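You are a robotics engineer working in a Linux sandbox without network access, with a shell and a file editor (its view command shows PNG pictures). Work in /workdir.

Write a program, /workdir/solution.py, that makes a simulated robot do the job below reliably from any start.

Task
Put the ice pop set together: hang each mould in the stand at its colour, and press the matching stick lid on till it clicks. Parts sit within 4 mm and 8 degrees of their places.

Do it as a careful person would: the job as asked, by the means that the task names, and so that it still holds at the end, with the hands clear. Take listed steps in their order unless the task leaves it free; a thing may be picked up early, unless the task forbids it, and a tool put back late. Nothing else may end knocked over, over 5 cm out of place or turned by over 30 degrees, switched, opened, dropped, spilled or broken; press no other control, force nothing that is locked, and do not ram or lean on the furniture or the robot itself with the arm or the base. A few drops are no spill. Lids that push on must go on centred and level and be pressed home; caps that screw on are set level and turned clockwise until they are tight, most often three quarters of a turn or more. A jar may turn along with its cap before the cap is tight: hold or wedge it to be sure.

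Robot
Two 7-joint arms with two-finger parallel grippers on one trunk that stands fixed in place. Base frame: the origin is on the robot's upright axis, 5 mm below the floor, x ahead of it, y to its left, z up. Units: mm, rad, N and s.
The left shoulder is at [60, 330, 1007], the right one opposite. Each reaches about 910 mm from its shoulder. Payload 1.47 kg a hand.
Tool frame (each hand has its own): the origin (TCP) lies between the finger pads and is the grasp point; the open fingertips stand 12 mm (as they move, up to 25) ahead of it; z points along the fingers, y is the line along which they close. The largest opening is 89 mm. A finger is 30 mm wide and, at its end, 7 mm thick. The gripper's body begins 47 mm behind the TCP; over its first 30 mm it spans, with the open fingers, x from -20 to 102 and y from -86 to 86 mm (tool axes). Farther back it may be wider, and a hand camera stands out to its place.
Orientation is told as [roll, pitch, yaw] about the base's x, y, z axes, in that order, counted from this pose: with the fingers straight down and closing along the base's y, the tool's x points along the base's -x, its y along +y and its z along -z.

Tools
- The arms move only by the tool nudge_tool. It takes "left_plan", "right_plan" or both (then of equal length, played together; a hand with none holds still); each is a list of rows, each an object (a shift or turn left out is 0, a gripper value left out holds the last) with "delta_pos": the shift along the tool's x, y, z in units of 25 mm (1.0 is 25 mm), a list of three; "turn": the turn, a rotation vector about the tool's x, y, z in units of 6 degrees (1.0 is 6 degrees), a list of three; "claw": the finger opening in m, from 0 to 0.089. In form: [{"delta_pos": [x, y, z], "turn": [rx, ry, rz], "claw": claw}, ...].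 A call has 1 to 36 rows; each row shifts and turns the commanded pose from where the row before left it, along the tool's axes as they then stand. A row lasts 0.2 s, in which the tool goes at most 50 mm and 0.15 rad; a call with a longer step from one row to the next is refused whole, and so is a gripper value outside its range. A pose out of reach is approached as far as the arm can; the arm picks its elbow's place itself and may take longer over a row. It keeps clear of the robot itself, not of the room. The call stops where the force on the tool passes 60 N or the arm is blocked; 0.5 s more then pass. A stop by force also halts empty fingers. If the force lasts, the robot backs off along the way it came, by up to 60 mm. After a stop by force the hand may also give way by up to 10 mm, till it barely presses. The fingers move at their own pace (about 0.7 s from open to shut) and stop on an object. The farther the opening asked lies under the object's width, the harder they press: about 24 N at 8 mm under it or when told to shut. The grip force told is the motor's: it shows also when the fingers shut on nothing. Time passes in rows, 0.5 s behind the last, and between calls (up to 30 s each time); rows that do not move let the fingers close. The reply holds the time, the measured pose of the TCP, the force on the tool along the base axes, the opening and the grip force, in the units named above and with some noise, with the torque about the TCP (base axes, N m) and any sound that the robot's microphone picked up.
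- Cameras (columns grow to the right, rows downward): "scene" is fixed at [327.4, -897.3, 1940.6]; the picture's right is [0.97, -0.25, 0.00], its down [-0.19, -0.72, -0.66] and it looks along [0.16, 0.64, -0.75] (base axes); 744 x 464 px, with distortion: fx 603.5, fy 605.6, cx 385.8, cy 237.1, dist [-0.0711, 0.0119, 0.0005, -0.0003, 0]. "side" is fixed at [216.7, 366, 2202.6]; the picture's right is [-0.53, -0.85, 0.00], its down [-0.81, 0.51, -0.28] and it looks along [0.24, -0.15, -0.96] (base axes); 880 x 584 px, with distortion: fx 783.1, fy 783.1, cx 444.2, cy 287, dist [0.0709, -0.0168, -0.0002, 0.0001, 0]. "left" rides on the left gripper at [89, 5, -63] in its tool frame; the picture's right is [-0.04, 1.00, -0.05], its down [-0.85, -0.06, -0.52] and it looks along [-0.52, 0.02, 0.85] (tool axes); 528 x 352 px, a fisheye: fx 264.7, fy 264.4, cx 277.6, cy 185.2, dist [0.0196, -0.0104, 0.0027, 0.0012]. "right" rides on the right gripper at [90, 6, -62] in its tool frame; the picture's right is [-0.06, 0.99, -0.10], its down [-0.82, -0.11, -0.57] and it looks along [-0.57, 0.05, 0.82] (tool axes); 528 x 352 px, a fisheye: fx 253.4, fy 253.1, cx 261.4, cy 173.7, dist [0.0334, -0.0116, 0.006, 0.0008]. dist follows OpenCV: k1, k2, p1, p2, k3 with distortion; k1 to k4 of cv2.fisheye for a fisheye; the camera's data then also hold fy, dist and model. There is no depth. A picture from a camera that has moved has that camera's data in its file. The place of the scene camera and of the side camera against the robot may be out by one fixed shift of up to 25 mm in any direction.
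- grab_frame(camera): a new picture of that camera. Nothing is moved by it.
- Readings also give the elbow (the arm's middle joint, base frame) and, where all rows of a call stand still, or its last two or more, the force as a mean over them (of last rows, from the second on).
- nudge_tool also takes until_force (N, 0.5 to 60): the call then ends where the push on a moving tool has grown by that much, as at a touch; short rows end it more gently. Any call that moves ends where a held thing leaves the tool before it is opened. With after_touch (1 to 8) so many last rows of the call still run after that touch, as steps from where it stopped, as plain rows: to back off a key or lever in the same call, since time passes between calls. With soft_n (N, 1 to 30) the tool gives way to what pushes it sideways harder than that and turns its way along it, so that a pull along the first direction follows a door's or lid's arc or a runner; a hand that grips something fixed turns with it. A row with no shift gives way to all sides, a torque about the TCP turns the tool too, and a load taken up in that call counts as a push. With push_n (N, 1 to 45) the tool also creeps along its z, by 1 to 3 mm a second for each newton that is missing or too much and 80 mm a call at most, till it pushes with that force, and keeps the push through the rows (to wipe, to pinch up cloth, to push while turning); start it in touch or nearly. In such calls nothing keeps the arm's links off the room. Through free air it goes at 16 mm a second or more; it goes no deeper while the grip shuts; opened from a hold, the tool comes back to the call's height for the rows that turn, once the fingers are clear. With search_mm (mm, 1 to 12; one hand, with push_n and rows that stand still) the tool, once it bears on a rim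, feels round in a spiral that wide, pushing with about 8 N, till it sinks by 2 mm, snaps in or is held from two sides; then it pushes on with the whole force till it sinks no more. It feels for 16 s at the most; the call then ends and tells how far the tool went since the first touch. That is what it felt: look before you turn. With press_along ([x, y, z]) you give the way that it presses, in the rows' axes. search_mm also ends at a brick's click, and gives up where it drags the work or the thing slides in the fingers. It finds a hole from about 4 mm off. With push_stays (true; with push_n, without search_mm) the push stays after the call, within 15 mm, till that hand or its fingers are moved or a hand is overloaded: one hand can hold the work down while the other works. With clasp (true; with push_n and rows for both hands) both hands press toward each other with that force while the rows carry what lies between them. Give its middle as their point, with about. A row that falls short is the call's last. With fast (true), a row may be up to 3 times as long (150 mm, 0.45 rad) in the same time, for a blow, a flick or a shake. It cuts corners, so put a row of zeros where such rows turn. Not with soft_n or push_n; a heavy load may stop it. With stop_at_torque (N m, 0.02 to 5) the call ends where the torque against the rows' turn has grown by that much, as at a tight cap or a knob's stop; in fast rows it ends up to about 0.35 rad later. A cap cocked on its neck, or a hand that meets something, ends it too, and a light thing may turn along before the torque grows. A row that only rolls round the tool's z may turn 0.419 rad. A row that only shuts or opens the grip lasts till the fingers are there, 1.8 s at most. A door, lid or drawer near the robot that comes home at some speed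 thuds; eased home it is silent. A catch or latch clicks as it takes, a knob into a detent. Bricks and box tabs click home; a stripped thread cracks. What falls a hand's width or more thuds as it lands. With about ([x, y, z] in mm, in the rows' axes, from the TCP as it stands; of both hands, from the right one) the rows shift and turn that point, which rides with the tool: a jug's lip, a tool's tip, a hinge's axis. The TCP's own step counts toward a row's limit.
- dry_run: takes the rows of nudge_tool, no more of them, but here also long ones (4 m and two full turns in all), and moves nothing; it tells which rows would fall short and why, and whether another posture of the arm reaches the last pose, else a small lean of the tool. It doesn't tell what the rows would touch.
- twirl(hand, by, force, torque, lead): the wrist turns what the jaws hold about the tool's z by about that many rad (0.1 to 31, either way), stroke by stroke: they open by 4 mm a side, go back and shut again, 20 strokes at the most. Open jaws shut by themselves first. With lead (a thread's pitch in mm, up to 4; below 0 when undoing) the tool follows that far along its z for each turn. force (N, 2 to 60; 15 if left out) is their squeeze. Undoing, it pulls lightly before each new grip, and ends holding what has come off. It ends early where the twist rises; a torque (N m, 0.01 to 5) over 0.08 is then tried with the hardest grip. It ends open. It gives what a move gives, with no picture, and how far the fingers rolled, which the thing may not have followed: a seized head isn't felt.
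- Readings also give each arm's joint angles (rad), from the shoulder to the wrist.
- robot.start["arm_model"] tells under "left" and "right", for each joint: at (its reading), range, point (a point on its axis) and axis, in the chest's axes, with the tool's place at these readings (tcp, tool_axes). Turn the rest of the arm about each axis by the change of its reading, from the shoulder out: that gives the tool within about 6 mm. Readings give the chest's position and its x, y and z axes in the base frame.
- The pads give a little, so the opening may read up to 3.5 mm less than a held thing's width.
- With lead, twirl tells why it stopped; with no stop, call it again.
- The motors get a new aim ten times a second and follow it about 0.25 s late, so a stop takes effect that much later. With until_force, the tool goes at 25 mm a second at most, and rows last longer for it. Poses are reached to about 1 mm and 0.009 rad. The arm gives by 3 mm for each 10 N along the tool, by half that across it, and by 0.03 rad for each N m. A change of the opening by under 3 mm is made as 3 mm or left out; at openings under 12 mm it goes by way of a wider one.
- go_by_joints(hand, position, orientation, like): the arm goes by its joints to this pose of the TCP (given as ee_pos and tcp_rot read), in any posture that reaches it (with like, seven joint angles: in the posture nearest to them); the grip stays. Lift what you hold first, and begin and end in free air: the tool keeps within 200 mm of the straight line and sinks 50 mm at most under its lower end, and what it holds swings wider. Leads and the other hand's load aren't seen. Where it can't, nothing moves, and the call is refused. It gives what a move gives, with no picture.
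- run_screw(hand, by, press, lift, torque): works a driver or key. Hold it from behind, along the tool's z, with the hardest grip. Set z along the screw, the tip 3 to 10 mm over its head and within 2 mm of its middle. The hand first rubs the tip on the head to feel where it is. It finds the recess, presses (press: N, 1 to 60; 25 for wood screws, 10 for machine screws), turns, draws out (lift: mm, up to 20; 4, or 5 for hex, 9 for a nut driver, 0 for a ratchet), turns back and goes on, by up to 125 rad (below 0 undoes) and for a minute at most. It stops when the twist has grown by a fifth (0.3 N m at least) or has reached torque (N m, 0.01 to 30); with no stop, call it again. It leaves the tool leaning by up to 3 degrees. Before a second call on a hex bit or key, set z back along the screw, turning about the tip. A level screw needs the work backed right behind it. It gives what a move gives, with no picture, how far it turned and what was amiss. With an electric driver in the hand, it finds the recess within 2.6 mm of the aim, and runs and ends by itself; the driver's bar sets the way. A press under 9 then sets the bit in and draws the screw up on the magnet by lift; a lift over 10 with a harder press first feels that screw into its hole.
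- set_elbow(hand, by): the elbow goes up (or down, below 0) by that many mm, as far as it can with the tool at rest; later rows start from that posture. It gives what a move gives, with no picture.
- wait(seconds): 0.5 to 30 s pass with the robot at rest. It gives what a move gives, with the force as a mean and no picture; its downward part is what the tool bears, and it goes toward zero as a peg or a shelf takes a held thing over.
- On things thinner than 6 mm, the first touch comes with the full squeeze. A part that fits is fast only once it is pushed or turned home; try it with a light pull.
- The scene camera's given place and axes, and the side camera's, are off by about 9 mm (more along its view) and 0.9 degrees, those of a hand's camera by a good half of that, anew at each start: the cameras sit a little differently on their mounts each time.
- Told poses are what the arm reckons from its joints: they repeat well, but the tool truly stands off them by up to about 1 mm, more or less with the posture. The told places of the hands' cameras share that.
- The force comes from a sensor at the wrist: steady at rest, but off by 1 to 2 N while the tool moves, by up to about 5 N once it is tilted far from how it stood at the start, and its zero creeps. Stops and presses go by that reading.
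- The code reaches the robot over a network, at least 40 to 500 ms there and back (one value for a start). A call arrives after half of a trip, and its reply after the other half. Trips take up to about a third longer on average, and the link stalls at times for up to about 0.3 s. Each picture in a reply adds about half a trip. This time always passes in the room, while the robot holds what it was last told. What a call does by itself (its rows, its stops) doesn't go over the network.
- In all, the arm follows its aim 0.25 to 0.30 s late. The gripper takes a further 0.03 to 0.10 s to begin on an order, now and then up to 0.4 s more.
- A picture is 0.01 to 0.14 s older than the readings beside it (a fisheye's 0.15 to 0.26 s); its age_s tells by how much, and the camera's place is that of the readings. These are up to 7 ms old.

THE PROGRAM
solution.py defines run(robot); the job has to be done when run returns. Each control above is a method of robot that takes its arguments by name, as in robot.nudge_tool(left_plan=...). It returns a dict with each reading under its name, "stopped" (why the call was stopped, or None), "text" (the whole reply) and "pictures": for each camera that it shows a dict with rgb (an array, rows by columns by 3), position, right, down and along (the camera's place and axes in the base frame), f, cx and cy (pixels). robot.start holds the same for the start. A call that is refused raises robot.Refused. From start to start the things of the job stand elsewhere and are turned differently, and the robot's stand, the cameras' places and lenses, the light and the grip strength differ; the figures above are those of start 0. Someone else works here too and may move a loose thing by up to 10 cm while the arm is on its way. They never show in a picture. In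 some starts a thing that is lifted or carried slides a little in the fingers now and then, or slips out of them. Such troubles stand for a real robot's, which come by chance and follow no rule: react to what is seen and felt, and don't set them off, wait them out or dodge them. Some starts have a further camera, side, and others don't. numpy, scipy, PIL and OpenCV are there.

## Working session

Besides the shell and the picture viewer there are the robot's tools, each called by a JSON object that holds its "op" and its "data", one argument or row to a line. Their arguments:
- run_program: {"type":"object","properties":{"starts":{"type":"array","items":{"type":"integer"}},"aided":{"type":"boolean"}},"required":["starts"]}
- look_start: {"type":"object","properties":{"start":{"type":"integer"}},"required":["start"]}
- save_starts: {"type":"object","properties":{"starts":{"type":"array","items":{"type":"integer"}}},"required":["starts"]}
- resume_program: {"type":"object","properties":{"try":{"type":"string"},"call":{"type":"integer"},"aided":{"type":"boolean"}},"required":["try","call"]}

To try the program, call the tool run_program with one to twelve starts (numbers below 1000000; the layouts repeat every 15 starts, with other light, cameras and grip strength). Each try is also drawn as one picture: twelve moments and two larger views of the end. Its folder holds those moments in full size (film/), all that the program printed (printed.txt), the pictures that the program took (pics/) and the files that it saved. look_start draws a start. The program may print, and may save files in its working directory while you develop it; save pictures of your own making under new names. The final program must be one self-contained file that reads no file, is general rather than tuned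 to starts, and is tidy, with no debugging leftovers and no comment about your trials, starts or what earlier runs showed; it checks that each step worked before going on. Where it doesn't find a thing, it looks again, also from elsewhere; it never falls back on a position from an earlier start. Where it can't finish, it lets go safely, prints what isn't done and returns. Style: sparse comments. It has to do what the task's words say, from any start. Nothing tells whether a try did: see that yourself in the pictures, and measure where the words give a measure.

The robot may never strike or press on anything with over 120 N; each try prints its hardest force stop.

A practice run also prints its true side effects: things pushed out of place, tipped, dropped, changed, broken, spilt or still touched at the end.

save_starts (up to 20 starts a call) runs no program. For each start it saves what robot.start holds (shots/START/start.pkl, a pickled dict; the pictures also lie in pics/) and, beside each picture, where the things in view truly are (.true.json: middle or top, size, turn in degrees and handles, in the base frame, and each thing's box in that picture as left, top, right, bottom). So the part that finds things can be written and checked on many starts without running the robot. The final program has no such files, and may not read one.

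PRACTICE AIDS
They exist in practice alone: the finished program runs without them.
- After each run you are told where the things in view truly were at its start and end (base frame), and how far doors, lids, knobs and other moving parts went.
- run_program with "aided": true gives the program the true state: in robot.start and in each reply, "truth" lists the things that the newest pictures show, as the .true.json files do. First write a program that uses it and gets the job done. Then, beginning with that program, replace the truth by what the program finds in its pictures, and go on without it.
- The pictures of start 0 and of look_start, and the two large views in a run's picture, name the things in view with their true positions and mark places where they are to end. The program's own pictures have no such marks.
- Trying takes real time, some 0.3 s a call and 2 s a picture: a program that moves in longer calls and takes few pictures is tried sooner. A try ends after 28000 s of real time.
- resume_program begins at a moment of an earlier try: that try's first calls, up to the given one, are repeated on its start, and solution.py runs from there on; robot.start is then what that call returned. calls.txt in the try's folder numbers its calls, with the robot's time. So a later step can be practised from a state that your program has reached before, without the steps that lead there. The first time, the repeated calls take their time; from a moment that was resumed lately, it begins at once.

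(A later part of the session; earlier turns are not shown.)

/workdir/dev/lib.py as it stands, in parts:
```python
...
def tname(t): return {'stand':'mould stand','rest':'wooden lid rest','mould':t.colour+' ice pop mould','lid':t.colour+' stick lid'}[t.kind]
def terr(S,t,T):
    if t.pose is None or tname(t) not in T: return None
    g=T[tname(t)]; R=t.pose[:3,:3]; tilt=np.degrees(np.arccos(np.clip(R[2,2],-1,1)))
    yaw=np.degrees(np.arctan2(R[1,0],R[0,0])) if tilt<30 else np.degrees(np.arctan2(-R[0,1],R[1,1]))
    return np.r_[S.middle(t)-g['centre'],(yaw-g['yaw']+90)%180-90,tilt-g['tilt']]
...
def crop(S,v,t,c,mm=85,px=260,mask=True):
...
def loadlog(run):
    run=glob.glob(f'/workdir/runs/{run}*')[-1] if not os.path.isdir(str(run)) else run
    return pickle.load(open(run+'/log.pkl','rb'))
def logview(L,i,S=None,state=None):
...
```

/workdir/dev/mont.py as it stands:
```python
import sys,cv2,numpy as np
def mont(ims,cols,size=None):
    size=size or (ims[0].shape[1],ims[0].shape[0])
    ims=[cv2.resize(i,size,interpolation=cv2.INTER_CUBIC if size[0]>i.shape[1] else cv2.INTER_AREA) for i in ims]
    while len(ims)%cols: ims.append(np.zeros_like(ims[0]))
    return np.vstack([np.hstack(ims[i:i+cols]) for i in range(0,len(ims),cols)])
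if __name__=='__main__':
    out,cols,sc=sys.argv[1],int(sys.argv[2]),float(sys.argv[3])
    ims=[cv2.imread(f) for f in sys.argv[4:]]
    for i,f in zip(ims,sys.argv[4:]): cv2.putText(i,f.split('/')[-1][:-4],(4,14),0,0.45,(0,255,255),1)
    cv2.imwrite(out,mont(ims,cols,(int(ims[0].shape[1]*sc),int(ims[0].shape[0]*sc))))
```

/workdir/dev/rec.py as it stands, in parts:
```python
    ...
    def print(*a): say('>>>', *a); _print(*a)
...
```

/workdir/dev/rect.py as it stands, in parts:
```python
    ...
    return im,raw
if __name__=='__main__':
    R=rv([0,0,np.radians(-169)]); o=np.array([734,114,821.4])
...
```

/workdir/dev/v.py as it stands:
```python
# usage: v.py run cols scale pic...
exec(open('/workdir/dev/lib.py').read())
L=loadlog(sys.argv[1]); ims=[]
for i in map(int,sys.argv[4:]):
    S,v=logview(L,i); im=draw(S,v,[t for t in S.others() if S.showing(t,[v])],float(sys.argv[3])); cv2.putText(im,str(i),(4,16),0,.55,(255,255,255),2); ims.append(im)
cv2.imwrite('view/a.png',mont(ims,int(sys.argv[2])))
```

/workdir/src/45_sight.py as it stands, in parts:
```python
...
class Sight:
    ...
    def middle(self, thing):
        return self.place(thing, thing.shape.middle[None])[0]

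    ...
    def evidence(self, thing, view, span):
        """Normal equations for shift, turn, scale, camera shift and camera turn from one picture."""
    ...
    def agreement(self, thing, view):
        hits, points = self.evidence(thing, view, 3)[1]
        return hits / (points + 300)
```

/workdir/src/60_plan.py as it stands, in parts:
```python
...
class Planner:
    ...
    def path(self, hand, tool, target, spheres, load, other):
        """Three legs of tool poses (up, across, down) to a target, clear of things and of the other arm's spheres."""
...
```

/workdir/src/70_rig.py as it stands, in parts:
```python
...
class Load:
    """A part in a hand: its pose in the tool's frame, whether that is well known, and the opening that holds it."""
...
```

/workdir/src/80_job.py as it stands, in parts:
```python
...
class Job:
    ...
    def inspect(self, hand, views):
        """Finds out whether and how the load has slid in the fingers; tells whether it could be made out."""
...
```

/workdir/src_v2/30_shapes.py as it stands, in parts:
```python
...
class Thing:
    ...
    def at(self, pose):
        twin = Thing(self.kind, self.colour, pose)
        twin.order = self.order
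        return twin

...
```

```bash
cd /workdir && export OMP_NUM_THREADS=1 && python3 dev/v.py 018_start314 3 0.9 70 71 72 73 74 75 && cat dev/c.py
```

```text
# usage: c.py cols px mm  run:thing:pic,pic ...   (thing like orm/pul/st/re) -> view/a.png ; green=hit, red=miss
exec(open('/workdir/dev/lib.py').read())
cols,px,mm=map(int,sys.argv[1:4]); ims=[]
for a in sys.argv[4:]:
    run,name,ps=a.split(':'); L=loadlog(run)
    for i in map(int,ps.split(',')):
        S,v=logview(L,i); t=short(S,name); c=S.middle(t)
        u=v.project(c); k=px/2/(mm*v.focal[0]/norm(c-v.eye)); M=np.array([[k,0,px/2-k*u[0]],[0,k,px/2-k*u[1]]])
        im=np.clip(v.rgb[...,::-1]*1.15,0,255).astype(np.uint8); im[~v.open,0]=120; im=cv2.warpAffine(im,M,(px,px))
        if t.kind!='stand':
            m=cv2.warpAffine(v.masks[t.colour].astype(np.uint8)*255,M,(px,px))>127; im[m&~ndimage.binary_erosion(m)]=(255,255,0)
        d=norm(c-v.eye); pts,_,off=S.measure(t,v,np.clip(np.rint(3*v.focal[0]/d),2,22))
        for q,o in zip(v.project(pts),off): cv2.circle(im,tuple(np.rint(M@np.r_[q,1]).astype(int)),1,(0,255,0) if o<1+.35*v.focal[0]/d else (0,255,255) if np.isfinite(o) else (0,0,255),-1)
        cv2.putText(im,f'{run[9:]}:{i} {d:.0f} {S.agreement(t,v):.2f}',(4,14),0,.5,(255,255,255),2); ims.append(im)
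cv2.imwrite('view/a.png',mont(ims,cols))
```

View /workdir/view/a.png

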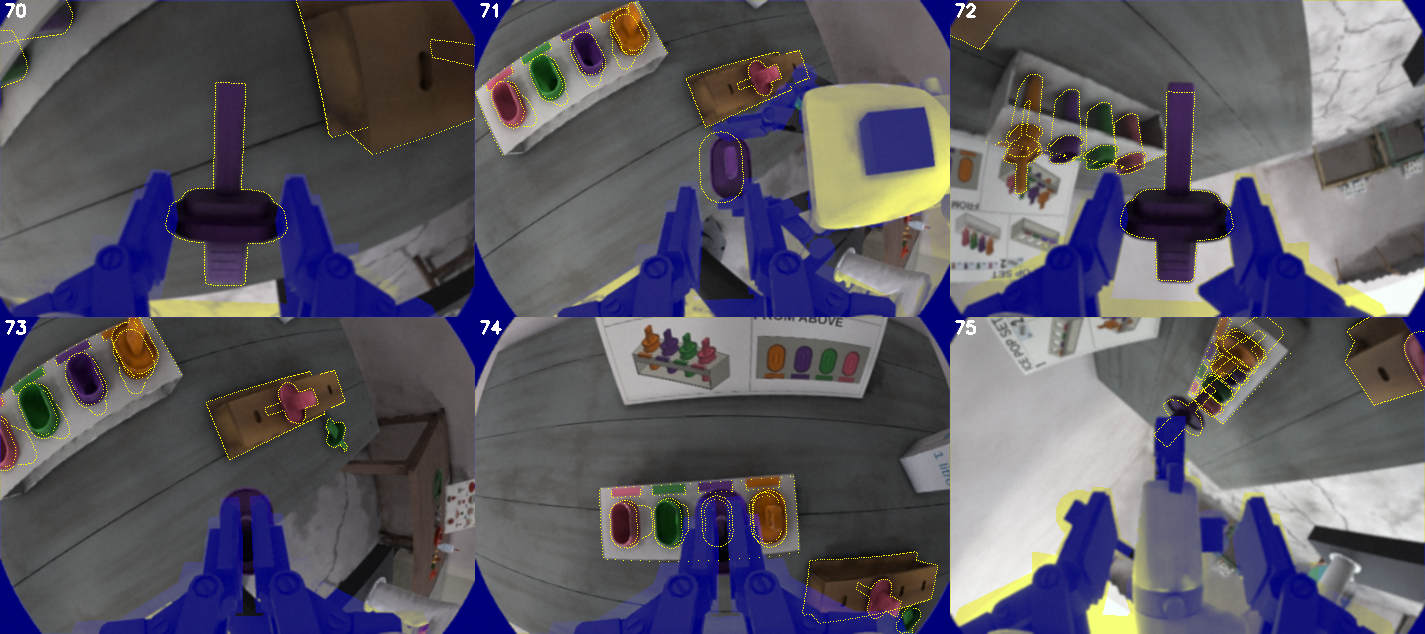

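```bash
cd /workdir && cat src/45_sight.py
```

```text
# ---------------------------------------------------------------- finding things

SURE, LIKELY = 0.7, 0.52


class Sight:
    """Fits the shapes to pictures, and learns the cameras' offsets, the set's size and the table's height."""

    def __init__(self):
        self.offsets = {hand: frame() for hand in HANDS}
        self.scale, self.table = 1.0, None
        self.stand, self.rest = Thing("stand", "white"), Thing("rest", "wood")
        self.moulds, self.lids = ({c: Thing(kind, c) for c in COLOURS} for kind in ("mould", "lid"))
        self.parts = [*self.moulds.values(), *self.lids.values()]
        self.things, self.placed = [self.stand, self.rest, *self.parts], set()
        self.random = np.random.default_rng(0)

    def place(self, thing, points):
        return apply(thing.pose, np.asarray(points, float) * self.scale)

    def middle(self, thing):
        return self.place(thing, thing.shape.middle[None])[0]

    def goal(self, part):
        height = PLATE[2] - COLLAR + RIM * (part.kind == "lid")
        slot = SLOTS[self.stand.order.index(part.colour)]
        return upright(self.stand.pose @ frame(origin=self.scale * np.array([slot, 0, height])))

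    def distance(self, thing, points):
        return thing.shape.distance((points - thing.pose[:3, 3]) @ thing.pose[:3, :3] / self.scale) * self.scale

    def others(self, thing=None):
        """All other things with a known pose; what is in the stand moves along with a guess at the stand."""
        others = [other for other in self.things if other.pose is not None and str(other) != str(thing)]
        if str(thing) == "stand" and self.placed:
            move = thing.pose @ inverse(self.stand.pose)
            others = [other.at(move @ other.pose) if other in self.placed else other for other in others]
        return others

    def behind(self, points, thing, eye):
        local = apply(inverse(thing.pose), np.r_[points, [eye]]) / self.scale
        return np.any([solid.hides(local[:-1], local[-1]) for solid in thing.shape.solids], 0)

    def hidden(self, points, thing, eye):
        """Which points lie behind another thing, or in front of something of their own colour."""
        hidden, line = np.zeros(len(points), bool), unit(points - eye)
        for other in self.others(thing):
            if (norm(np.cross(line, self.middle(other) - eye)) < other.shape.radius * self.scale).any():
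                hidden |= self.behind(eye + 2000 * line if other.colour == thing.colour else points, other, eye)
                if other.kind == "stand" and thing.colour in COLOURS:
                    local = apply(inverse(other.pose), np.r_[points, [eye]]) / self.scale - PLATE[2] * UP
                    onto = local[-1] + (local[:-1] - local[-1]) * local[-1, 2] / (local[-1, 2] - local[:-1, 2:] + 1e-9)
                    label = SLOTS[other.order.index(thing.colour)], LABEL_Y
                    hidden |= (abs(onto[:, :2] - label) < np.add(LABEL, 2)).all(1)
        return hidden

    def covered(self, things, view):
        mask = np.zeros(view.open.shape, np.uint8)
        for thing in things:
            for solid in thing.shape.solids:
                points = self.place(thing, solid.wire)
                if view.local(points)[:, 2].min() > 0:
                    cv2.fillConvexPoly(mask, cv2.convexHull(np.rint(view.project(points)).astype(np.int32)), 1)
        return mask > 0

    def silhouette(self, thing, view):
        toward = unit(self.middle(thing) - view.eye)
        axes = swing(view.pose[:3, 2], toward) @ view.pose[:3, :3]
        hulls = []
        for solid in thing.shape.solids:
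            corners = self.place(thing, solid.corners)
            local = (corners - view.eye) @ axes
            flat = local[:, :2] / np.maximum(local[:, 2:], 5) * view.focal[0]
            order = cv2.convexHull(flat.astype(np.float32), clockwise=True, returnPoints=False)[:, 0]
            hulls.append((corners[order], flat[order]))
        pieces = [along_outline(corners, 2.0, flat) for corners, flat in hulls]
        owner = np.concatenate([np.full(len(piece[0]), i) for i, piece in enumerate(pieces)])
        points, tangents, spots = (np.concatenate(column) for column in zip(*pieces))
        keep = np.ones(len(points), bool)
        for i, (_, flat) in enumerate(hulls):
            out = unit(np.roll(flat, -1, 0) - flat)[:, ::-1] * [-1, 1]
            keep &= (owner == i) | ((spots @ out.T - dot(flat, out)).max(1) > 0.3)
        return [(points[keep], tangents[keep], thing.colour)]

    def stand_outlines(self, stand, view):
        eye = apply(inverse(stand.pose), view.eye[None])[0] / self.scale

        def facing(points, tangents):
            return dot(np.cross(tangents, UP), unit(eye - points))

        points, tangents, _ = along_outline(rectangle(PLATE, PLATE[2]), 4)
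        lines = [(points, tangents, facing(points, tangents) < 0, "white")]
        for x, colour in zip(SLOTS, stand.order):
            points, tangents, _ = along_outline(oval(HOLE, PLATE[2])[::-1] + x * EX, 3)
            lines.append((points, tangents, facing(points, tangents) < 0.1, "white"))
            points, tangents, _ = along_outline(rectangle(LABEL, PLATE[2]) + [x, LABEL_Y, 0], 2)
            lines.append((points, tangents, points[:, 1] > LABEL_Y - 3, colour))
        for _, tangents, keep, _ in lines:
            keep &= (abs(tangents[:, 0]) < 0.99) | (np.arange(len(keep)) % 3 == 0)
        return [(self.place(stand, p[keep]), t[keep] @ stand.pose[:3, :3].T, colour) for p, t, keep, colour in lines]

    def measure(self, thing, view, span):
        """Outline points, the edges found for them and how far off these lie, for the points in sight."""
        outlines = (self.stand_outlines if thing.kind == "stand" else self.silhouette)(thing, view)
        found = [(p, *view.edges(p, t, colour, span)) for p, t, colour in outlines if len(p)]
        if not found:
            return np.zeros((0, 3)), np.zeros((0, 3)), np.zeros(0)
        points, planes, off, seen = (np.concatenate(column) for column in zip(*found))
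        seen &= ~self.hidden(points, thing, view.eye)
        return points[seen], planes[seen], off[seen]

    def evidence(self, thing, view, span):
        """Normal equations for shift, turn, scale, camera shift and camera turn from one picture."""
        line, radius = self.middle(thing) - view.eye, thing.shape.radius
        distance, along = norm(line), np.outer(unit(line), unit(line))
        across, zoom = np.eye(3) - along, view.focal[0] / distance
        points, planes, off = self.measure(thing, view, np.clip(np.rint((span + 1) * zoom), 2, 22))
        points, planes = points[np.isfinite(off)], planes[np.isfinite(off)]
        local, arm, pull = view.local(points), points - thing.pose[:3, 3], planes @ view.pose[:3, :3].T
        rows = np.c_[pull, np.cross(arm, pull), dot(arm, pull), -planes, np.cross(planes, local), dot(planes, local)]
        rows *= view.focal[0] / norm(local)[:, None]
        miss = rows[:, -1]
        for _ in range(3):
            weighted = rows / (1 + (miss[:, None] / max(0.5 * span * zoom, 1)) ** 2)
            normal = weighted.T @ weighted
            shift = np.linalg.solve(across @ normal[:3, :3] @ across + 4 * zoom ** 2 * np.eye(3), across @ normal[:3, -1])
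            miss = rows[:, -1] - rows[:, :3] @ shift / max(1, norm(shift) / min(distance / 130, 2))
        tally = np.array([(abs(miss) < (2.5 if self.table is None else 0.9) + 0.35 * zoom).sum(), len(off)]) * np.sqrt(distance)
        # one picture tells only so much, least of all about distance and about tilt toward the camera
        slack = block_diag(across / (0.2 + 0.0015 * distance) ** 2 + along * (radius / distance / 1.5) ** 2,
                           across * (radius / 2.5) ** 2 + along * (radius / 0.5) ** 2)
        return normal - normal[:, :6] @ np.linalg.solve(normal[:6, :6] + slack, normal[:6]), tally

    def adjust(self, things, views, spans=(9, 5, 3, 2), calibrate=False, slack=None):
        """Moves things till their outlines lie on the edges in the pictures.

        slack: pose axes and the shifts and turns along them that are likely."""
        anchors = [thing.pose for thing in things]
        shared = 6 * len(things)
        for span in spans:
            system = np.zeros((shared + 15, shared + 15))

            def prior(columns, error, sigma, mix=None):
                rows = np.zeros((len(error), len(system)))
                rows[:, columns], rows[:, -1] = np.eye(len(error)) if mix is None else mix, error
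                rows /= np.reshape(sigma, (-1, 1))
                system[:] += rows.T @ rows

            for i, (thing, anchor) in enumerate(zip(things, anchors)):
                own, tally = 6 * i + np.arange(6), np.zeros(2)
                for view in self.showing(thing, views):
                    normal, count = self.evidence(thing, view, span)
                    columns = np.r_[own, shared, shared + 2 + 6 * HANDS.index(view.hand) + np.arange(6), -1]
                    system[np.ix_(columns, columns)] += normal
                    tally += count
                thing.match, thing.share = tally[0] / (tally[1] + 300), (tally[0] + 60) / (tally[1] + 100)
                prior(own, np.zeros(6), [span] * 3 + [span / 40] * 3)
                if slack is not None:
                    moved = np.r_[thing.pose[:3, 3] - anchor[:3, 3], rotvec(thing.pose[:3, :3] @ anchor[:3, :3].T)]
                    mix = np.kron(np.eye(2), slack[0][:3, :3].T)
                    prior(own, mix @ moved, slack[1], mix)
                if thing.base is not None:
                    prior(own[3:5], np.cross(UP, thing.pose[:3, 2])[:2], 0.003)
                    if self.table is not None:
                        above = thing.pose[2, 3] - self.table - thing.base * self.scale
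                        prior([own[2], shared + 1], [above], 0.7, [[1, -1]])
            prior([shared, shared + 1], [0, 0], [0.02, 5])
            for i, hand in enumerate(HANDS):
                offset = self.offsets[hand]
                prior(shared + 2 + 6 * i + np.arange(6), np.r_[offset[:3, 3], rotvec(offset[:3, :3])], [4] * 3 + [0.008] * 3)
            size = len(system) - 1 if calibrate else shared
            step = -np.linalg.solve(system[:size, :size], system[:size, -1])
            for thing, (shift, turn) in zip(things, step[:shared].reshape(-1, 2, 3)):
                thing.pose = frame(rot(turn) @ thing.pose[:3, :3], thing.pose[:3, 3] + shift)
            if calibrate:
                self.scale, self.table = self.scale * (1 + step[shared]), self.table + step[shared + 1]
                for hand, (shift, turn) in zip(HANDS, step[shared + 2:].reshape(-1, 2, 3)):
                    self.offsets[hand] = self.offsets[hand] @ frame(rot(turn), shift)

    def showing(self, thing, views):
        skin = self.place(thing, thing.shape.skin[::7])
        return [v for v in views if norm(v.eye - skin.mean(0)) < 750 and v.shows(skin).mean() > 0.15]

    def spots(self, colour, views, low, high, most=7):
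        """Places in a box where the pictures agree on a colour."""
        axes = [np.arange(a, b + 1, 8) for a, b in zip(low, high)]
        points, shape = grid(*axes).astype(np.float32), [len(a) for a in axes]
        hits, seen = np.zeros(len(points)), np.zeros(len(points))
        for view in views:
            key = (tuple(low), tuple(high))
            if view.fields.get("box", (None,))[0] != key:
                flat = np.ravel_multi_index(view.index(view.project(points)), view.open.shape)
                view.fields["box"] = key, flat.astype(np.int32)
            index = view.fields["box"][1]
            seen += view.open.ravel()[index]
            hits += ((view.nearness(colour) < 2.5) & view.open).ravel()[index]
        votes = ndimage.gaussian_filter((ramp(hits / (seen + 0.5), 0.35, 0.8) * (hits > 1)).reshape(shape), 1.6)
        peaks = np.flatnonzero((votes == ndimage.maximum_filter(votes, 7)) & (votes > 0.02))
        return points[peaks[np.argsort(-votes.ravel()[peaks])][:most]].astype(float)

    def misfit(self, poses, marks, views, blobs=None):
        """How far, in mm, marked points of each pose lie from their colours, and blobs of colour from them."""
        total, weight = np.full(len(poses), 3.0), 0.5
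        for view in views:
            size = norm(poses[:, :3, 3] - view.eye)[:, None] / view.focal[0]
            for points, colour in marks:
                pixels = view.project(apply(poses, points * self.scale))
                index = view.index(pixels)
                far = view.nearness(colour)[index] * size
                if blobs:
                    far = np.where(blobs[view][1][index], np.minimum(far, 2), far)
                total += (12 * far / (far + 8) * view.open[index]).mean(1)
                weight = weight + view.open[index].mean(1)
            if blobs and len(blobs[view][0]):
                far = cdist(blobs[view][0], pixels.reshape(-1, 2)).reshape(-1, *pixels.shape[:2]).min(2).T
                far = np.maximum(far * size - 4, 0)
                total += (12 * far / (far + 8)).mean(1)
                weight = weight + 1
        return total / weight

    def blob(self, part, view, spot):
        """Some pixels of the patch of colour that a spot lies in, and where other things may hide it."""
        rows, columns = np.nonzero(view.masks[part.colour] & view.open)
        pixels = np.c_[columns, rows]
        rays = view.rays(pixels) @ view.pose[:3, :3].T
        away = norm(np.cross(rays, spot - view.eye))
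        patches = ndimage.label(view.masks[part.colour])[0][rows, columns]
        keep = np.isin(patches, patches[away < 12]) & (away < 75)
        for mate in self.others(part):
            if mate.colour == part.colour:
                keep &= ~self.behind(view.eye + 2000 * rays, mate, view.eye)
        return pixels[keep][::1 + keep.sum() // 40], self.covered(self.others(part), view)

    def climb(self, poses, marks, views, pivot, level, keep=12, blobs=None):
        """Improves the likeliest poses by trial and gives those that differ, best first."""
        cost, pivot = self.misfit(poses, marks, views, blobs)[:, None], frame(origin=pivot * self.scale)
        for size in (8, 7, 5, 4, 3, 2.5, 2, 1.5):
            poses = poses[np.argsort(cost.min(1))[:int(np.ceil(keep * size / 5))]]
            trial = self.random.normal(size=(len(poses), 24, 2, 3)) * size * self.random.random((len(poses), 24, 2, 1))
            trial[:, 0] = 0
            turn = trial[:, :, 1] * (UP / 90 if level else 1 / 35)
            turn = rot(turn.reshape(-1, 3)).reshape(len(poses), -1, 3, 3)
            centred = (poses @ pivot)[:, None]
            tried = frame(turn @ centred[..., :3, :3], centred[..., :3, 3] + trial[:, :, 0]) @ inverse(pivot)
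            cost = self.misfit(tried.reshape(-1, 4, 4), marks, views, blobs).reshape(len(poses), -1)
            poses = tried[np.arange(len(poses)), cost.argmin(1)]
        distinct = []
        for i in np.argsort(cost.min(1)):
            if cost[i].min() < 4 and all(np.any(gap(poses[i], p) > np.array([15, 0.4])) for p in distinct):
                distinct.append(poses[i])
        return distinct

    def stand_guesses(self, views, box):
        top = PLATE[2]
        plate = np.r_[grid([-113, -57, 0, 57, 113], [-30, 0, 38], [top]), grid(SLOTS, [38], [top])]
        labels = [grid([x - 12, x, x + 12], [LABEL_Y], [top]) for x in SLOTS]
        turns = frame(rot(np.radians(np.arange(0, 360, 10))[:, None] * UP))
        if self.stand.pose is not None:
            marks = [(plate, "white"), *zip(labels, self.stand.order)]
            marks += [(grid([x], [-18, 0, 18], [top + 12]), colour) for x, colour in zip(SLOTS, self.stand.order)
                      if self.moulds[colour] in self.placed]
            steps = range(-144, 145, 16)
            seeds = shifted(self.stand.pose @ turns[np.arange(-5, 6), None], grid(steps, steps, [0])).reshape(-1, 4, 4)
            for pose in self.climb(seeds, marks, views, top * UP, True, keep=8)[:3]:
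                yield self.stand.at(pose), views
        marks = [(plate, "white"), (np.concatenate(labels), "label")]
        for spot in np.concatenate([self.spots(colour, views, *box) for colour in ("purple", "green")]):
            seeds = np.concatenate([shifted(turns, spot) @ frame(origin=-label[1] * self.scale) for label in labels])
            for pose, slots in itertools.product(self.climb(seeds, marks, views, top * UP, True, keep=6)[:2], (0, 1, -1)):
                stand = self.stand.at(pose @ frame(origin=slots * np.diff(SLOTS)[0] * self.scale * EX))
                cost = [{c: self.misfit(stand.pose[None], [(label, c)], views)[0] for c in COLOURS} for label in labels]
                stand.order = min(itertools.permutations(COLOURS), key=lambda o: sum(k[c] for k, c in zip(cost, o)))
                if sorted(k[c] for k, c in zip(cost, stand.order))[2] < 6:
                    yield stand, views

    def rest_guesses(self, views, box):
        skin = self.rest.shape.skin
        marks = [(skin[::9], "coloured"), (skin[4::19], "wood")]
        turns = frame(rot(np.radians(np.arange(0, 180, 10))[:, None] * UP))
        for spot in self.spots("wood", views, *box):
            seeds = shifted(turns, [*spot[:2], self.table])[:, None] @ frame(origin=grid(range(-100, 101, 20), [-20, 0, 20], [0]))
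            for pose in self.climb(seeds.reshape(-1, 4, 4), marks, views, 0 * UP, True, keep=5)[:2]:
                yield self.rest.at(pose), views

    def part_guesses(self, part, views, box):
        shape = part.shape
        yaws = rot(np.radians(np.arange(0, 360, 15))[:, None] * UP)
        turns = [yaws[:12], yaws[:12] @ TOOL_DOWN]
        for tilt, roll in itertools.product((30, 55, 78, 106, 135), (0, 45, 90, 135)):
            turns.append(yaws[::1 if roll == 0 else 2] @ rot(np.radians(tilt) * EY) @ rot(np.radians(roll) * UP))
        turns = frame(np.concatenate(turns)) @ frame(origin=-(shape.heart + 7 * UP) * self.scale)
        flip = frame(TOOL_DOWN, 2 * shape.heart * self.scale)
        marks = [(shape.marks, part.colour)]
        mates = [other for other in self.others(part) if other.colour == part.colour]
        for spot in self.spots(part.colour, views, *box):
            near = [v for v in views if v.shows(spot[None])[0]]
            near = sorted(near, key=lambda v: norm(v.eye - spot) + 20 * v.nearness(part.colour)[v.index(v.project(spot))])[:6]
            if len(near) < 2 or any(self.distance(mate, spot) < 0 for mate in mates):
                continue
            blobs = {view: self.blob(part, view, spot) for view in near}
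            poses = self.climb(shifted(turns, spot), marks, near, shape.heart, False, 12, blobs)[:3]
            for pose in poses[:1]:
                poses += [pose @ flip, pose @ frame(rot(0.6 * UP)), pose @ frame(rot(-0.6 * UP))]
            for pose in poses + self.climb(shifted(turns[:12], spot), marks, near, shape.heart, True, 3, blobs)[:1]:
                yield part.at(pose), near

    def credit(self, thing):
        """How well a fit matches, less what speaks against its pose."""
        if thing.pose is None or thing.kind in ("stand", "rest"):
            return thing.match
        sunk = self.table - self.place(thing, thing.shape.skin)[:, 2].min()
        return thing.match - 0.4 * ramp(sunk, 4, 15) - 0.25 * (thing.kind == "lid" and thing.pose[2, 2] < -0.85)

    def find(self, thing, views, box):
        """The best fit of a thing anywhere in a box, in whatever way it stands or lies."""
        if thing.kind in ("mould", "lid"):
            guesses = self.part_guesses(thing, views, box)
        else:
            guesses = (self.stand_guesses if thing is self.stand else self.rest_guesses)(views, box)
        best = thing.at(None)
        for guess, near in guesses:
            self.adjust([guess], near, (9, 6, 5) if self.table is None else (9, 5, 3, 2))
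            best = max(best, guess, key=self.credit)
        if best.pose is not None:
            self.adjust([best], sorted(self.showing(best, views), key=lambda v: -self.agreement(best, v))[:6], (4, 3, 2))
        return best

    def accept(self, thing, fit, views):
        """Takes over a fit, and levels a part that stands on the table or in the rest."""
        level = thing.at(fit.pose)
        level.base = IN_REST if thing.kind == "lid" else 0
        if views and fit.base is None and fit.pose[2, 2] > 0.985:
            if abs(fit.pose[2, 3] - self.table - level.base * self.scale) < 5.5:
                self.adjust([fit, level], views, (3, 2, 2))
                fit = level if level.match > fit.match - 0.15 else fit
        thing.pose, thing.order, thing.base, thing.match = fit.pose, fit.order, fit.base, fit.match
        for part in self.placed:
            part.pose = self.goal(part)

    def find_all(self, things, views, box):
        """Finds things afresh; where a mould and its lid both fit badly, they may have been taken for each other."""
        def attempt(order):
            for thing in order:
                thing.pose, thing.match = None, 0
            for thing in order:
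                fit = self.find(thing, views, box)
                if self.credit(fit) > 0.45:
                    self.accept(thing, fit, views)
            return sum(thing.match for thing in order)

        attempt(things)
        for colour in COLOURS:
            pair = [self.moulds[colour], self.lids[colour]]
            first = sum(part.match for part in pair)
            if set(pair) <= set(things) and first < 2 * SURE and attempt(pair[::-1]) < first:
                attempt(pair)

    def confirm(self, thing, views, least):
        """Tells whether a thing is still about where it was, and refines its pose if so."""
        fit = thing.at(thing.pose)
        fit.base = thing.base
        tilt = 0.7 / thing.shape.radius
        self.adjust([fit], views, (6, 4, 3, 2), slack=(frame(), [2, 2, 0.7, tilt, tilt, 3 * tilt]))
        if fit.share > least:
            self.accept(thing, fit, [])
        return fit.share > least

    def refresh(self, views, skip):
        """Follows up any other thing that has visibly left its place."""
        for thing in self.others(skip):
            fit, centre = thing.at(thing.pose), self.middle(thing)
            near = [view for view in views if norm(view.eye - centre) < 480]
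            self.adjust([fit], near, (3, 2), slack=(frame(), [1.5] * 3 + [0.03] * 3))
            if thing not in self.placed and fit.share < (0.4 if thing in self.parts else LIKELY):
                fit = self.find(thing, views, self.around(centre, 140))
                if self.credit(fit) > SURE:
                    self.accept(thing, fit, views)

    def around(self, centre, reach):
        return (*(centre[:2] - reach), self.table), (*(centre[:2] + reach), self.table + 150)

    def agreement(self, thing, view):
        hits, points = self.evidence(thing, view, 3)[1]
        return hits / (points + 300)
```

```bash
cd /workdir && export OMP_NUM_THREADS=1 && cat > dev/t_insp.py <<'EOF'
exec(open('/workdir/dev/lib.py').read())
from types import SimpleNamespace as NS
def replay(run, pics, hand, verbose=True, L=None):
    L=L or loadlog(run); S,v=logview(L,pics[0]); views=[v]+[logview(L,i,S)[1] for i in pics[1:]]
    e=L['pics'][pics[-1]-1]; name,pose,sure,width=e['loads'][hand]; part=next(t for t in S.things if str(t)==name)
    tool=next(L['pics'][i-1]['tool'] for i in pics if L['pics'][i-1]['hand']==hand)
    load=Load(part,pose,sure,width,True); job=NS(sight=S,rig=NS(loads={hand:load},tool=lambda h:tool))
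    adj=S.adjust; before=terr(S,part.at(tool@pose),e['truth'])
    def adjust(things,*a,**k):
        adj(things,*a,**k); t=things[0]
        if verbose: print('  fit',round(t.match,2),round(t.share,2),[round(S.agreement(t,x),2) for x in views],terr(S,t,e['truth']))
    S.adjust=adjust; r=Job.inspect(job,hand,views)
    return r,before,terr(S,part,e['truth']),S,views,part
if __name__=='__main__':
    r,b,a,S,views,part=replay(sys.argv[1],list(map(int,sys.argv[3:])),sys.argv[2]); print(r,b,a)
    cv2.imwrite('/workdir/view/a.png',mont([crop(S,v,part,S.middle(part),70,400) for v in views],2))
EOF
python3 dev/t_insp.py 018_start314 right 71 72
```

```text
  fit 0.6 0.65 [np.float64(0.0), np.float64(0.76)] [ 3.01  7.86  0.19 -6.46 -0.48]
  fit 0.48 0.52 [np.float64(0.7), np.float64(0.31)] [-0.06  0.21  0.18 -7.12  0.1 ]
  fit 0.5 0.54 [np.float64(0.7), np.float64(0.33)] [-0.02  0.19  0.16 -7.17  0.1 ]
  fit 0.44 0.48 [np.float64(0.7), np.float64(0.28)] [-0.25  0.23  0.27 -6.96  0.16]
  fit 0.5 0.54 [np.float64(0.7), np.float64(0.34)] [-0.19 -0.05  0.34 -7.03  1.57]
  fit 0.47 0.51 [np.float64(0.7), np.float64(0.36)] [ 0.21  0.7   0.31 -7.21 -2.73]
  fit 0.47 0.51 [np.float64(0.36), np.float64(0.42)] [-1.59 -0.54  1.47  3.45 -0.03]
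  fit 0.45 0.49 [np.float64(0.35), np.float64(0.38)] [-1.72 -1.04  1.64  3.88  1.32]
  fit 0.41 0.45 [np.float64(0.38), np.float64(0.31)] [-1.73 -1.09  1.46  2.29  2.87]
  fit 0.43 0.47 [np.float64(0.37), np.float64(0.36)] [-1.76 -1.16  1.62  3.91  1.38]
  fit 0.48 0.52 [np.float64(0.4), np.float64(0.41)] [  0.41   2.13   0.29 -16.58  -1.93]
  fit 0.46 0.5 [np.float64(0.41), np.float64(0.43)] [ -0.     1.74   0.2  -16.12   0.05]
  fit 0.48 0.52 [np.float64(0.4), np.float64(0.44)] [ -0.23   1.39   0.42 -15.27   2.  ]
  fit 0.49 0.53 [np.float64(0.41), np.float64(0.39)] [  0.75   2.73   0.62 -12.29  -4.59]
True [ 3.05  7.79 -0.07 -6.46 -0.44] [ 3.01  7.86  0.19 -6.46 -0.48]
```

View /workdir/view/a.png

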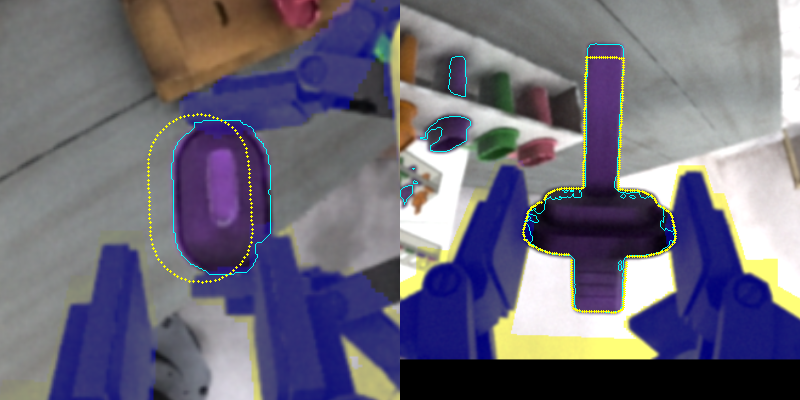

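```bash
cd /workdir && cat src/40_vision.py
```

```text
# ---------------------------------------------------------------- pictures

# hue from, hue to (degrees), least saturation
HUES = {"orange": (3, 39, 0.53), "purple": (248, 298, 0.2), "green": (88, 142, 0.22),
        "pink": (-45, 1, 0.24), "wood": (8, 42, 0.2)}


class View:
    """One picture of a hand camera, split up by colour."""

    def __init__(self, picture, hand, tool, opening, offsets):
        self.hand, self.tool, self.offsets = hand, tool, offsets
        axes = Rotation.from_matrix(np.stack([picture[k] for k in ("right", "down", "along")], 1))
        self.told = frame(axes.as_matrix(), picture["position"])
        self.focal, self.centre = np.array([picture["f"], picture["fy"]]), np.array([picture["cx"], picture["cy"]])
        self.lens = np.r_[picture["dist"][3::-1], 1]
        raw = cv2.GaussianBlur(picture["rgb"].astype(np.float32), (0, 0), 0.6)
        self.open = self.unblocked(raw, opening)
        sample = raw[::3, ::3][self.open[::3, ::3]] + 1
        for spread in (1, 0.1):
            shares = sample / sample.mean(1, keepdims=True)
            cast = np.median(shares, 0)
            sample = sample[abs(shares - cast).max(1) <= max(spread, abs(shares - cast).max(1).min())]
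        self.rgb = (raw / np.median(sample / sample.mean(1, keepdims=True), 0)).astype(np.float32)
        hue = (cv2.cvtColor(self.rgb / 255, cv2.COLOR_RGB2HSV)[..., 0] + 60) % 360 - 60
        saturation = np.ptp(self.rgb, axis=2) / (self.rgb.max(2) + 12)
        self.masks = {name: (hue > a) & (hue < b) & (saturation > s) for name, (a, b, s) in HUES.items()}
        red, green, blue = cv2.split(self.rgb)
        shiny = ndimage.binary_opening((hue > 10) & (red > 1.42 * green + 5), np.ones((3, 3)))
        self.masks["orange"] |= (hue > 3) & (hue < 39) & ((red > 2.6 * blue + 4) | shiny)
        # pale orange looks like wood, but only fringes an orange part
        broad = ndimage.maximum_filter(ndimage.minimum_filter(self.masks["wood"] & ~self.masks["orange"], 7), 15)
        fringe = ndimage.maximum_filter(ndimage.minimum_filter(self.masks["orange"], 2), 11) & ~broad
        self.masks["orange"] |= self.masks["wood"] & (saturation > 0.26) & fringe
        self.masks["wood"] = ndimage.binary_opening(self.masks["wood"] & ~self.masks["orange"], np.ones((3, 3)))
        self.masks["label"] = np.any([self.masks[c] for c in COLOURS], 0)
        self.masks["coloured"] = self.masks["label"] | self.masks["wood"]
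        self.masks["white"] = (saturation < 0.15) & (self.rgb.mean(2) > 1.4 * np.percentile(sample.mean(1), 35))
        self.hue, self.saturation, self.fields = hue.astype(np.float16), saturation.astype(np.float16), {}

    @property
    def pose(self):
        return self.told @ self.offsets[self.hand]

    @property
    def eye(self):
        return self.pose[:3, 3]

    def unblocked(self, raw, opening):
        """Where neither the hand nor the edge of the lens is in the way."""
        rows, columns = np.indices(raw.shape[:2])
        corner = np.hypot(columns - raw.shape[1] / 2, rows - raw.shape[0] / 2) > 0.45 * raw.shape[1]
        blocked = (corner & (raw.max(2) < 6)).astype(np.uint8)
        y, tip = opening / 2, tip_ahead(opening)
        finger = [grid([-15, 15], [y, y + 7], [tip, tip - 44]), grid([-10, 10], [y + 7, y + 13], [tip - 8, tip - 50]),
                  np.r_[grid([-16, 16], [y + 3, y + 18], [tip - 39]), grid([-16, 16], [12, 30], [-76])],
                  np.r_[grid([-8, 8], [y + 18], [tip - 40]), grid([-8, 8], [35, y + 46], [tip - 66, tip - 80])]]
        for box in finger + [box * [1, -1, 1] for box in finger] + [grid([-22, 22], range(-52, 53, 13), [-46, -70])]:
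            pixels = self.project(apply(self.tool, box)).astype(np.int32)
            cv2.fillConvexPoly(blocked, cv2.convexHull(pixels), 1)
        blocked = cv2.dilate(blocked, np.ones((5, 5), np.uint8)) > 0
        if np.allclose(self.offsets[self.hand], np.eye(4)):
            blocked = ndimage.maximum_filter(blocked, 25)
        blocked[[0, -1]] = blocked[:, [0, -1]] = True
        return ~blocked

    def block(self, spheres):
        height, width = self.open.shape
        rays = self.rays(grid(np.arange(0.5, height, 2), np.arange(0.5, width, 2))[:, ::-1]).astype(np.float32)
        centres = self.local(spheres[:, :3])
        hit = rays @ unit(centres).T.astype(np.float32) > np.sqrt(1 - np.minimum(spheres[:, 3] / norm(centres), 0.9) ** 2)
        self.open &= ~hit.any(1).reshape(height // 2, -1).repeat(2, 0).repeat(2, 1)

    def local(self, points):
        pose = self.pose
        return (points - pose[:3, 3]) @ pose[:3, :3]

    def project(self, points):
        local = self.local(points)
        off = np.hypot(local[..., 0], local[..., 1]) + 1e-9
        angle = np.minimum(np.arctan2(off, local[..., 2]), 1.7)
        return local[..., :2] * (angle * np.polyval(self.lens, angle * angle) / off)[..., None] * self.focal + self.centre

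    def rays(self, pixels):
        flat = (pixels - self.centre) / self.focal
        angle = bent = norm(flat) + 1e-9
        for _ in range(5):
            angle = bent / np.polyval(self.lens, angle * angle)
        return np.concatenate([flat * (np.sin(angle) / bent)[..., None], np.cos(angle)[..., None]], -1)

    def index(self, pixels):
        """Pixels as an index into the picture; those outside it land on its blocked border."""
        whole = np.rint(pixels).astype(int)
        return np.clip(whole[..., 1], 0, self.open.shape[0] - 1), np.clip(whole[..., 0], 0, self.open.shape[1] - 1)

    def shows(self, points):
        return self.open[self.index(self.project(points))]

    def nearness(self, colour):
        """Distance in pixels to the nearest pixel of a colour."""
        if colour not in self.fields:
            elsewhere = (~self.masks[colour]).astype(np.uint8)
            self.fields[colour] = np.minimum(cv2.distanceTransform(elsewhere, cv2.DIST_L2, 3), 999).astype(np.float16)
        return self.fields[colour]

    def edges(self, points, tangents, colour, span):
        """Looks across an outline for where a colour ends.

        Gives the planes through the edges found (camera axes), their distance from the
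        outline in pixels (inf: none found) and whether each point is in sight."""
        pixels = self.project(points)
        along = unit(self.project(points + 0.05 * tangents) - pixels)
        out = along[:, ::-1] * [-1, 1]
        steps = np.arange(-span - 3, span + 3.1, 0.5)
        lines = (pixels[:, None] + out[:, None] * steps[:, None]).astype(np.float32)
        profile = cv2.remap(self.rgb, lines[..., 0], lines[..., 1], cv2.INTER_LINEAR)
        index, rows = self.index(lines), np.arange(len(points))[:, None]
        if colour == "white":
            level = 5 * np.log(profile.mean(2) + 10)
        else:
            first, last, _ = HUES[colour]
            tinted = ramp(self.hue[index], first - 12, first) * ramp(self.hue[index], last + 12, last)
            level = 0.4 * self.masks[colour][index] + 2.5 * np.minimum(self.saturation[index], 0.3) * tinted
        drop = ndimage.correlate1d(level, np.r_[1, 2, 2, 2, 0, -2, -2, -2, -1] / 7, axis=1)
        at = (drop * (1 - 0.5 * abs(steps) / span))[:, 6:-6].argmax(1)[:, None] + 6
        found = drop[rows, at][:, 0] > 0.22
        for _ in range(2):
            window = profile[rows, at + np.arange(-4, 5)]
            inner, outer = window[:, :2].mean(1), window[:, -2:].mean(1)
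            akin = dot(*(unit(side - side.mean(1, keepdims=True)) for side in (inner, outer))) > 0.93
            back = unit(np.where(akin[:, None], 1, outer + 10))
            axis = np.ones_like(inner) if colour == "white" else inner - back * dot(inner, back)[:, None]
            signal = dot(window - outer[:, None], axis[:, None])
            peak = signal[:, :4].argmax(1)[:, None]
            full = np.maximum(signal[:, :2].mean(1, keepdims=True), 0.9 * signal[rows, peak])
            share = np.where(np.arange(9) <= peak, 1, np.clip(signal / np.maximum(full, 1e-3), 0, 1))
            offset = steps[at[:, 0]] + (share.sum(1) - 4.5) / 2
            at = np.clip(np.rint((offset - steps[0]) * 2).astype(int), 4, len(steps) - 5)[:, None]
        free = self.open[index]
        found &= free[rows, at + [-3, 3]].all(1)
        edge = pixels + out * offset[:, None]
        planes = unit(np.cross(self.rays(edge), self.rays(edge + along)))
        middle = len(steps) // 2
        return planes, np.where(found, abs(offset), np.inf), free[:, middle - 3] & free[:, middle + 3]
```

```bash
cd /workdir && export OMP_NUM_THREADS=1 && nproc && cat > dev/t_insp_all.py <<'EOF'
exec(open('/workdir/dev/lib.py').read())
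from types import SimpleNamespace as NS
out=[]
for run in sys.argv[2:]:
    if not os.path.exists(run+'/log.pkl'): continue
    L=loadlog(run); P=L['pics']
    for i in range(len(P)-1):
        a,b=P[i],P[i+1]
        if a['hand']=='left' and b['hand']=='right' and b['call']==a['call']+1 and len(a.get('loads',{}))==1:
            hand=list(a['loads'])[0]; S,v=logview(L,i+1); views=[v,logview(L,i+2,S)[1]]
            name,pose,sure,width=a['loads'][hand]; part=next(t for t in S.things if str(t)==name)
            tool=(a if hand=='left' else b)['tool']
            load=Load(part,pose,sure,width,True); job=NS(sight=S,rig=NS(loads={hand:load},tool=lambda h:tool))
            adj=S.adjust; fits=[]
            def adjust(things,*aa,**k):
                adj(things,*aa,**k); t=things[0]
                fits.append(dict(match=t.match,share=t.share,tally=[S.evidence(t,x,3)[1] for x in views],err=terr(S,t,b['truth']),pose=t.pose))
            S.adjust=adjust; r=Job.inspect(job,hand,views)
            out.append(dict(run=run[5:],pic=i+1,hand=hand,name=name,sure=sure,r=r,fits=fits,err=terr(S,part,b['truth']),tilt=b['truth'][tname(part)]['tilt']))
pickle.dump(out,open(sys.argv[1],'wb'))
EOF
ls -d runs/01[01678]* > /tmp/rl; split -n r/3 /tmp/rl /tmp/rl_; for f in /tmp/rl_a?; do (timeout 560 python3 dev/t_insp_all.py $f.pkl $(cat $f) &) ; done; sleep 420; ls -la /tmp/rl_*
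```

```text
1
-rw-r--r-- 1 agent agent    216 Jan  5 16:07 /tmp/rl_aa
-rw-r--r-- 1 agent agent 159655 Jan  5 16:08 /tmp/rl_aa.pkl
-rw-r--r-- 1 agent agent    216 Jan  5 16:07 /tmp/rl_ab
-rw-r--r-- 1 agent agent 125019 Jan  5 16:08 /tmp/rl_ab.pkl
-rw-r--r-- 1 agent agent    216 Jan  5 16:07 /tmp/rl_ac
-rw-r--r-- 1 agent agent 448361 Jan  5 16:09 /tmp/rl_ac.pkl
```

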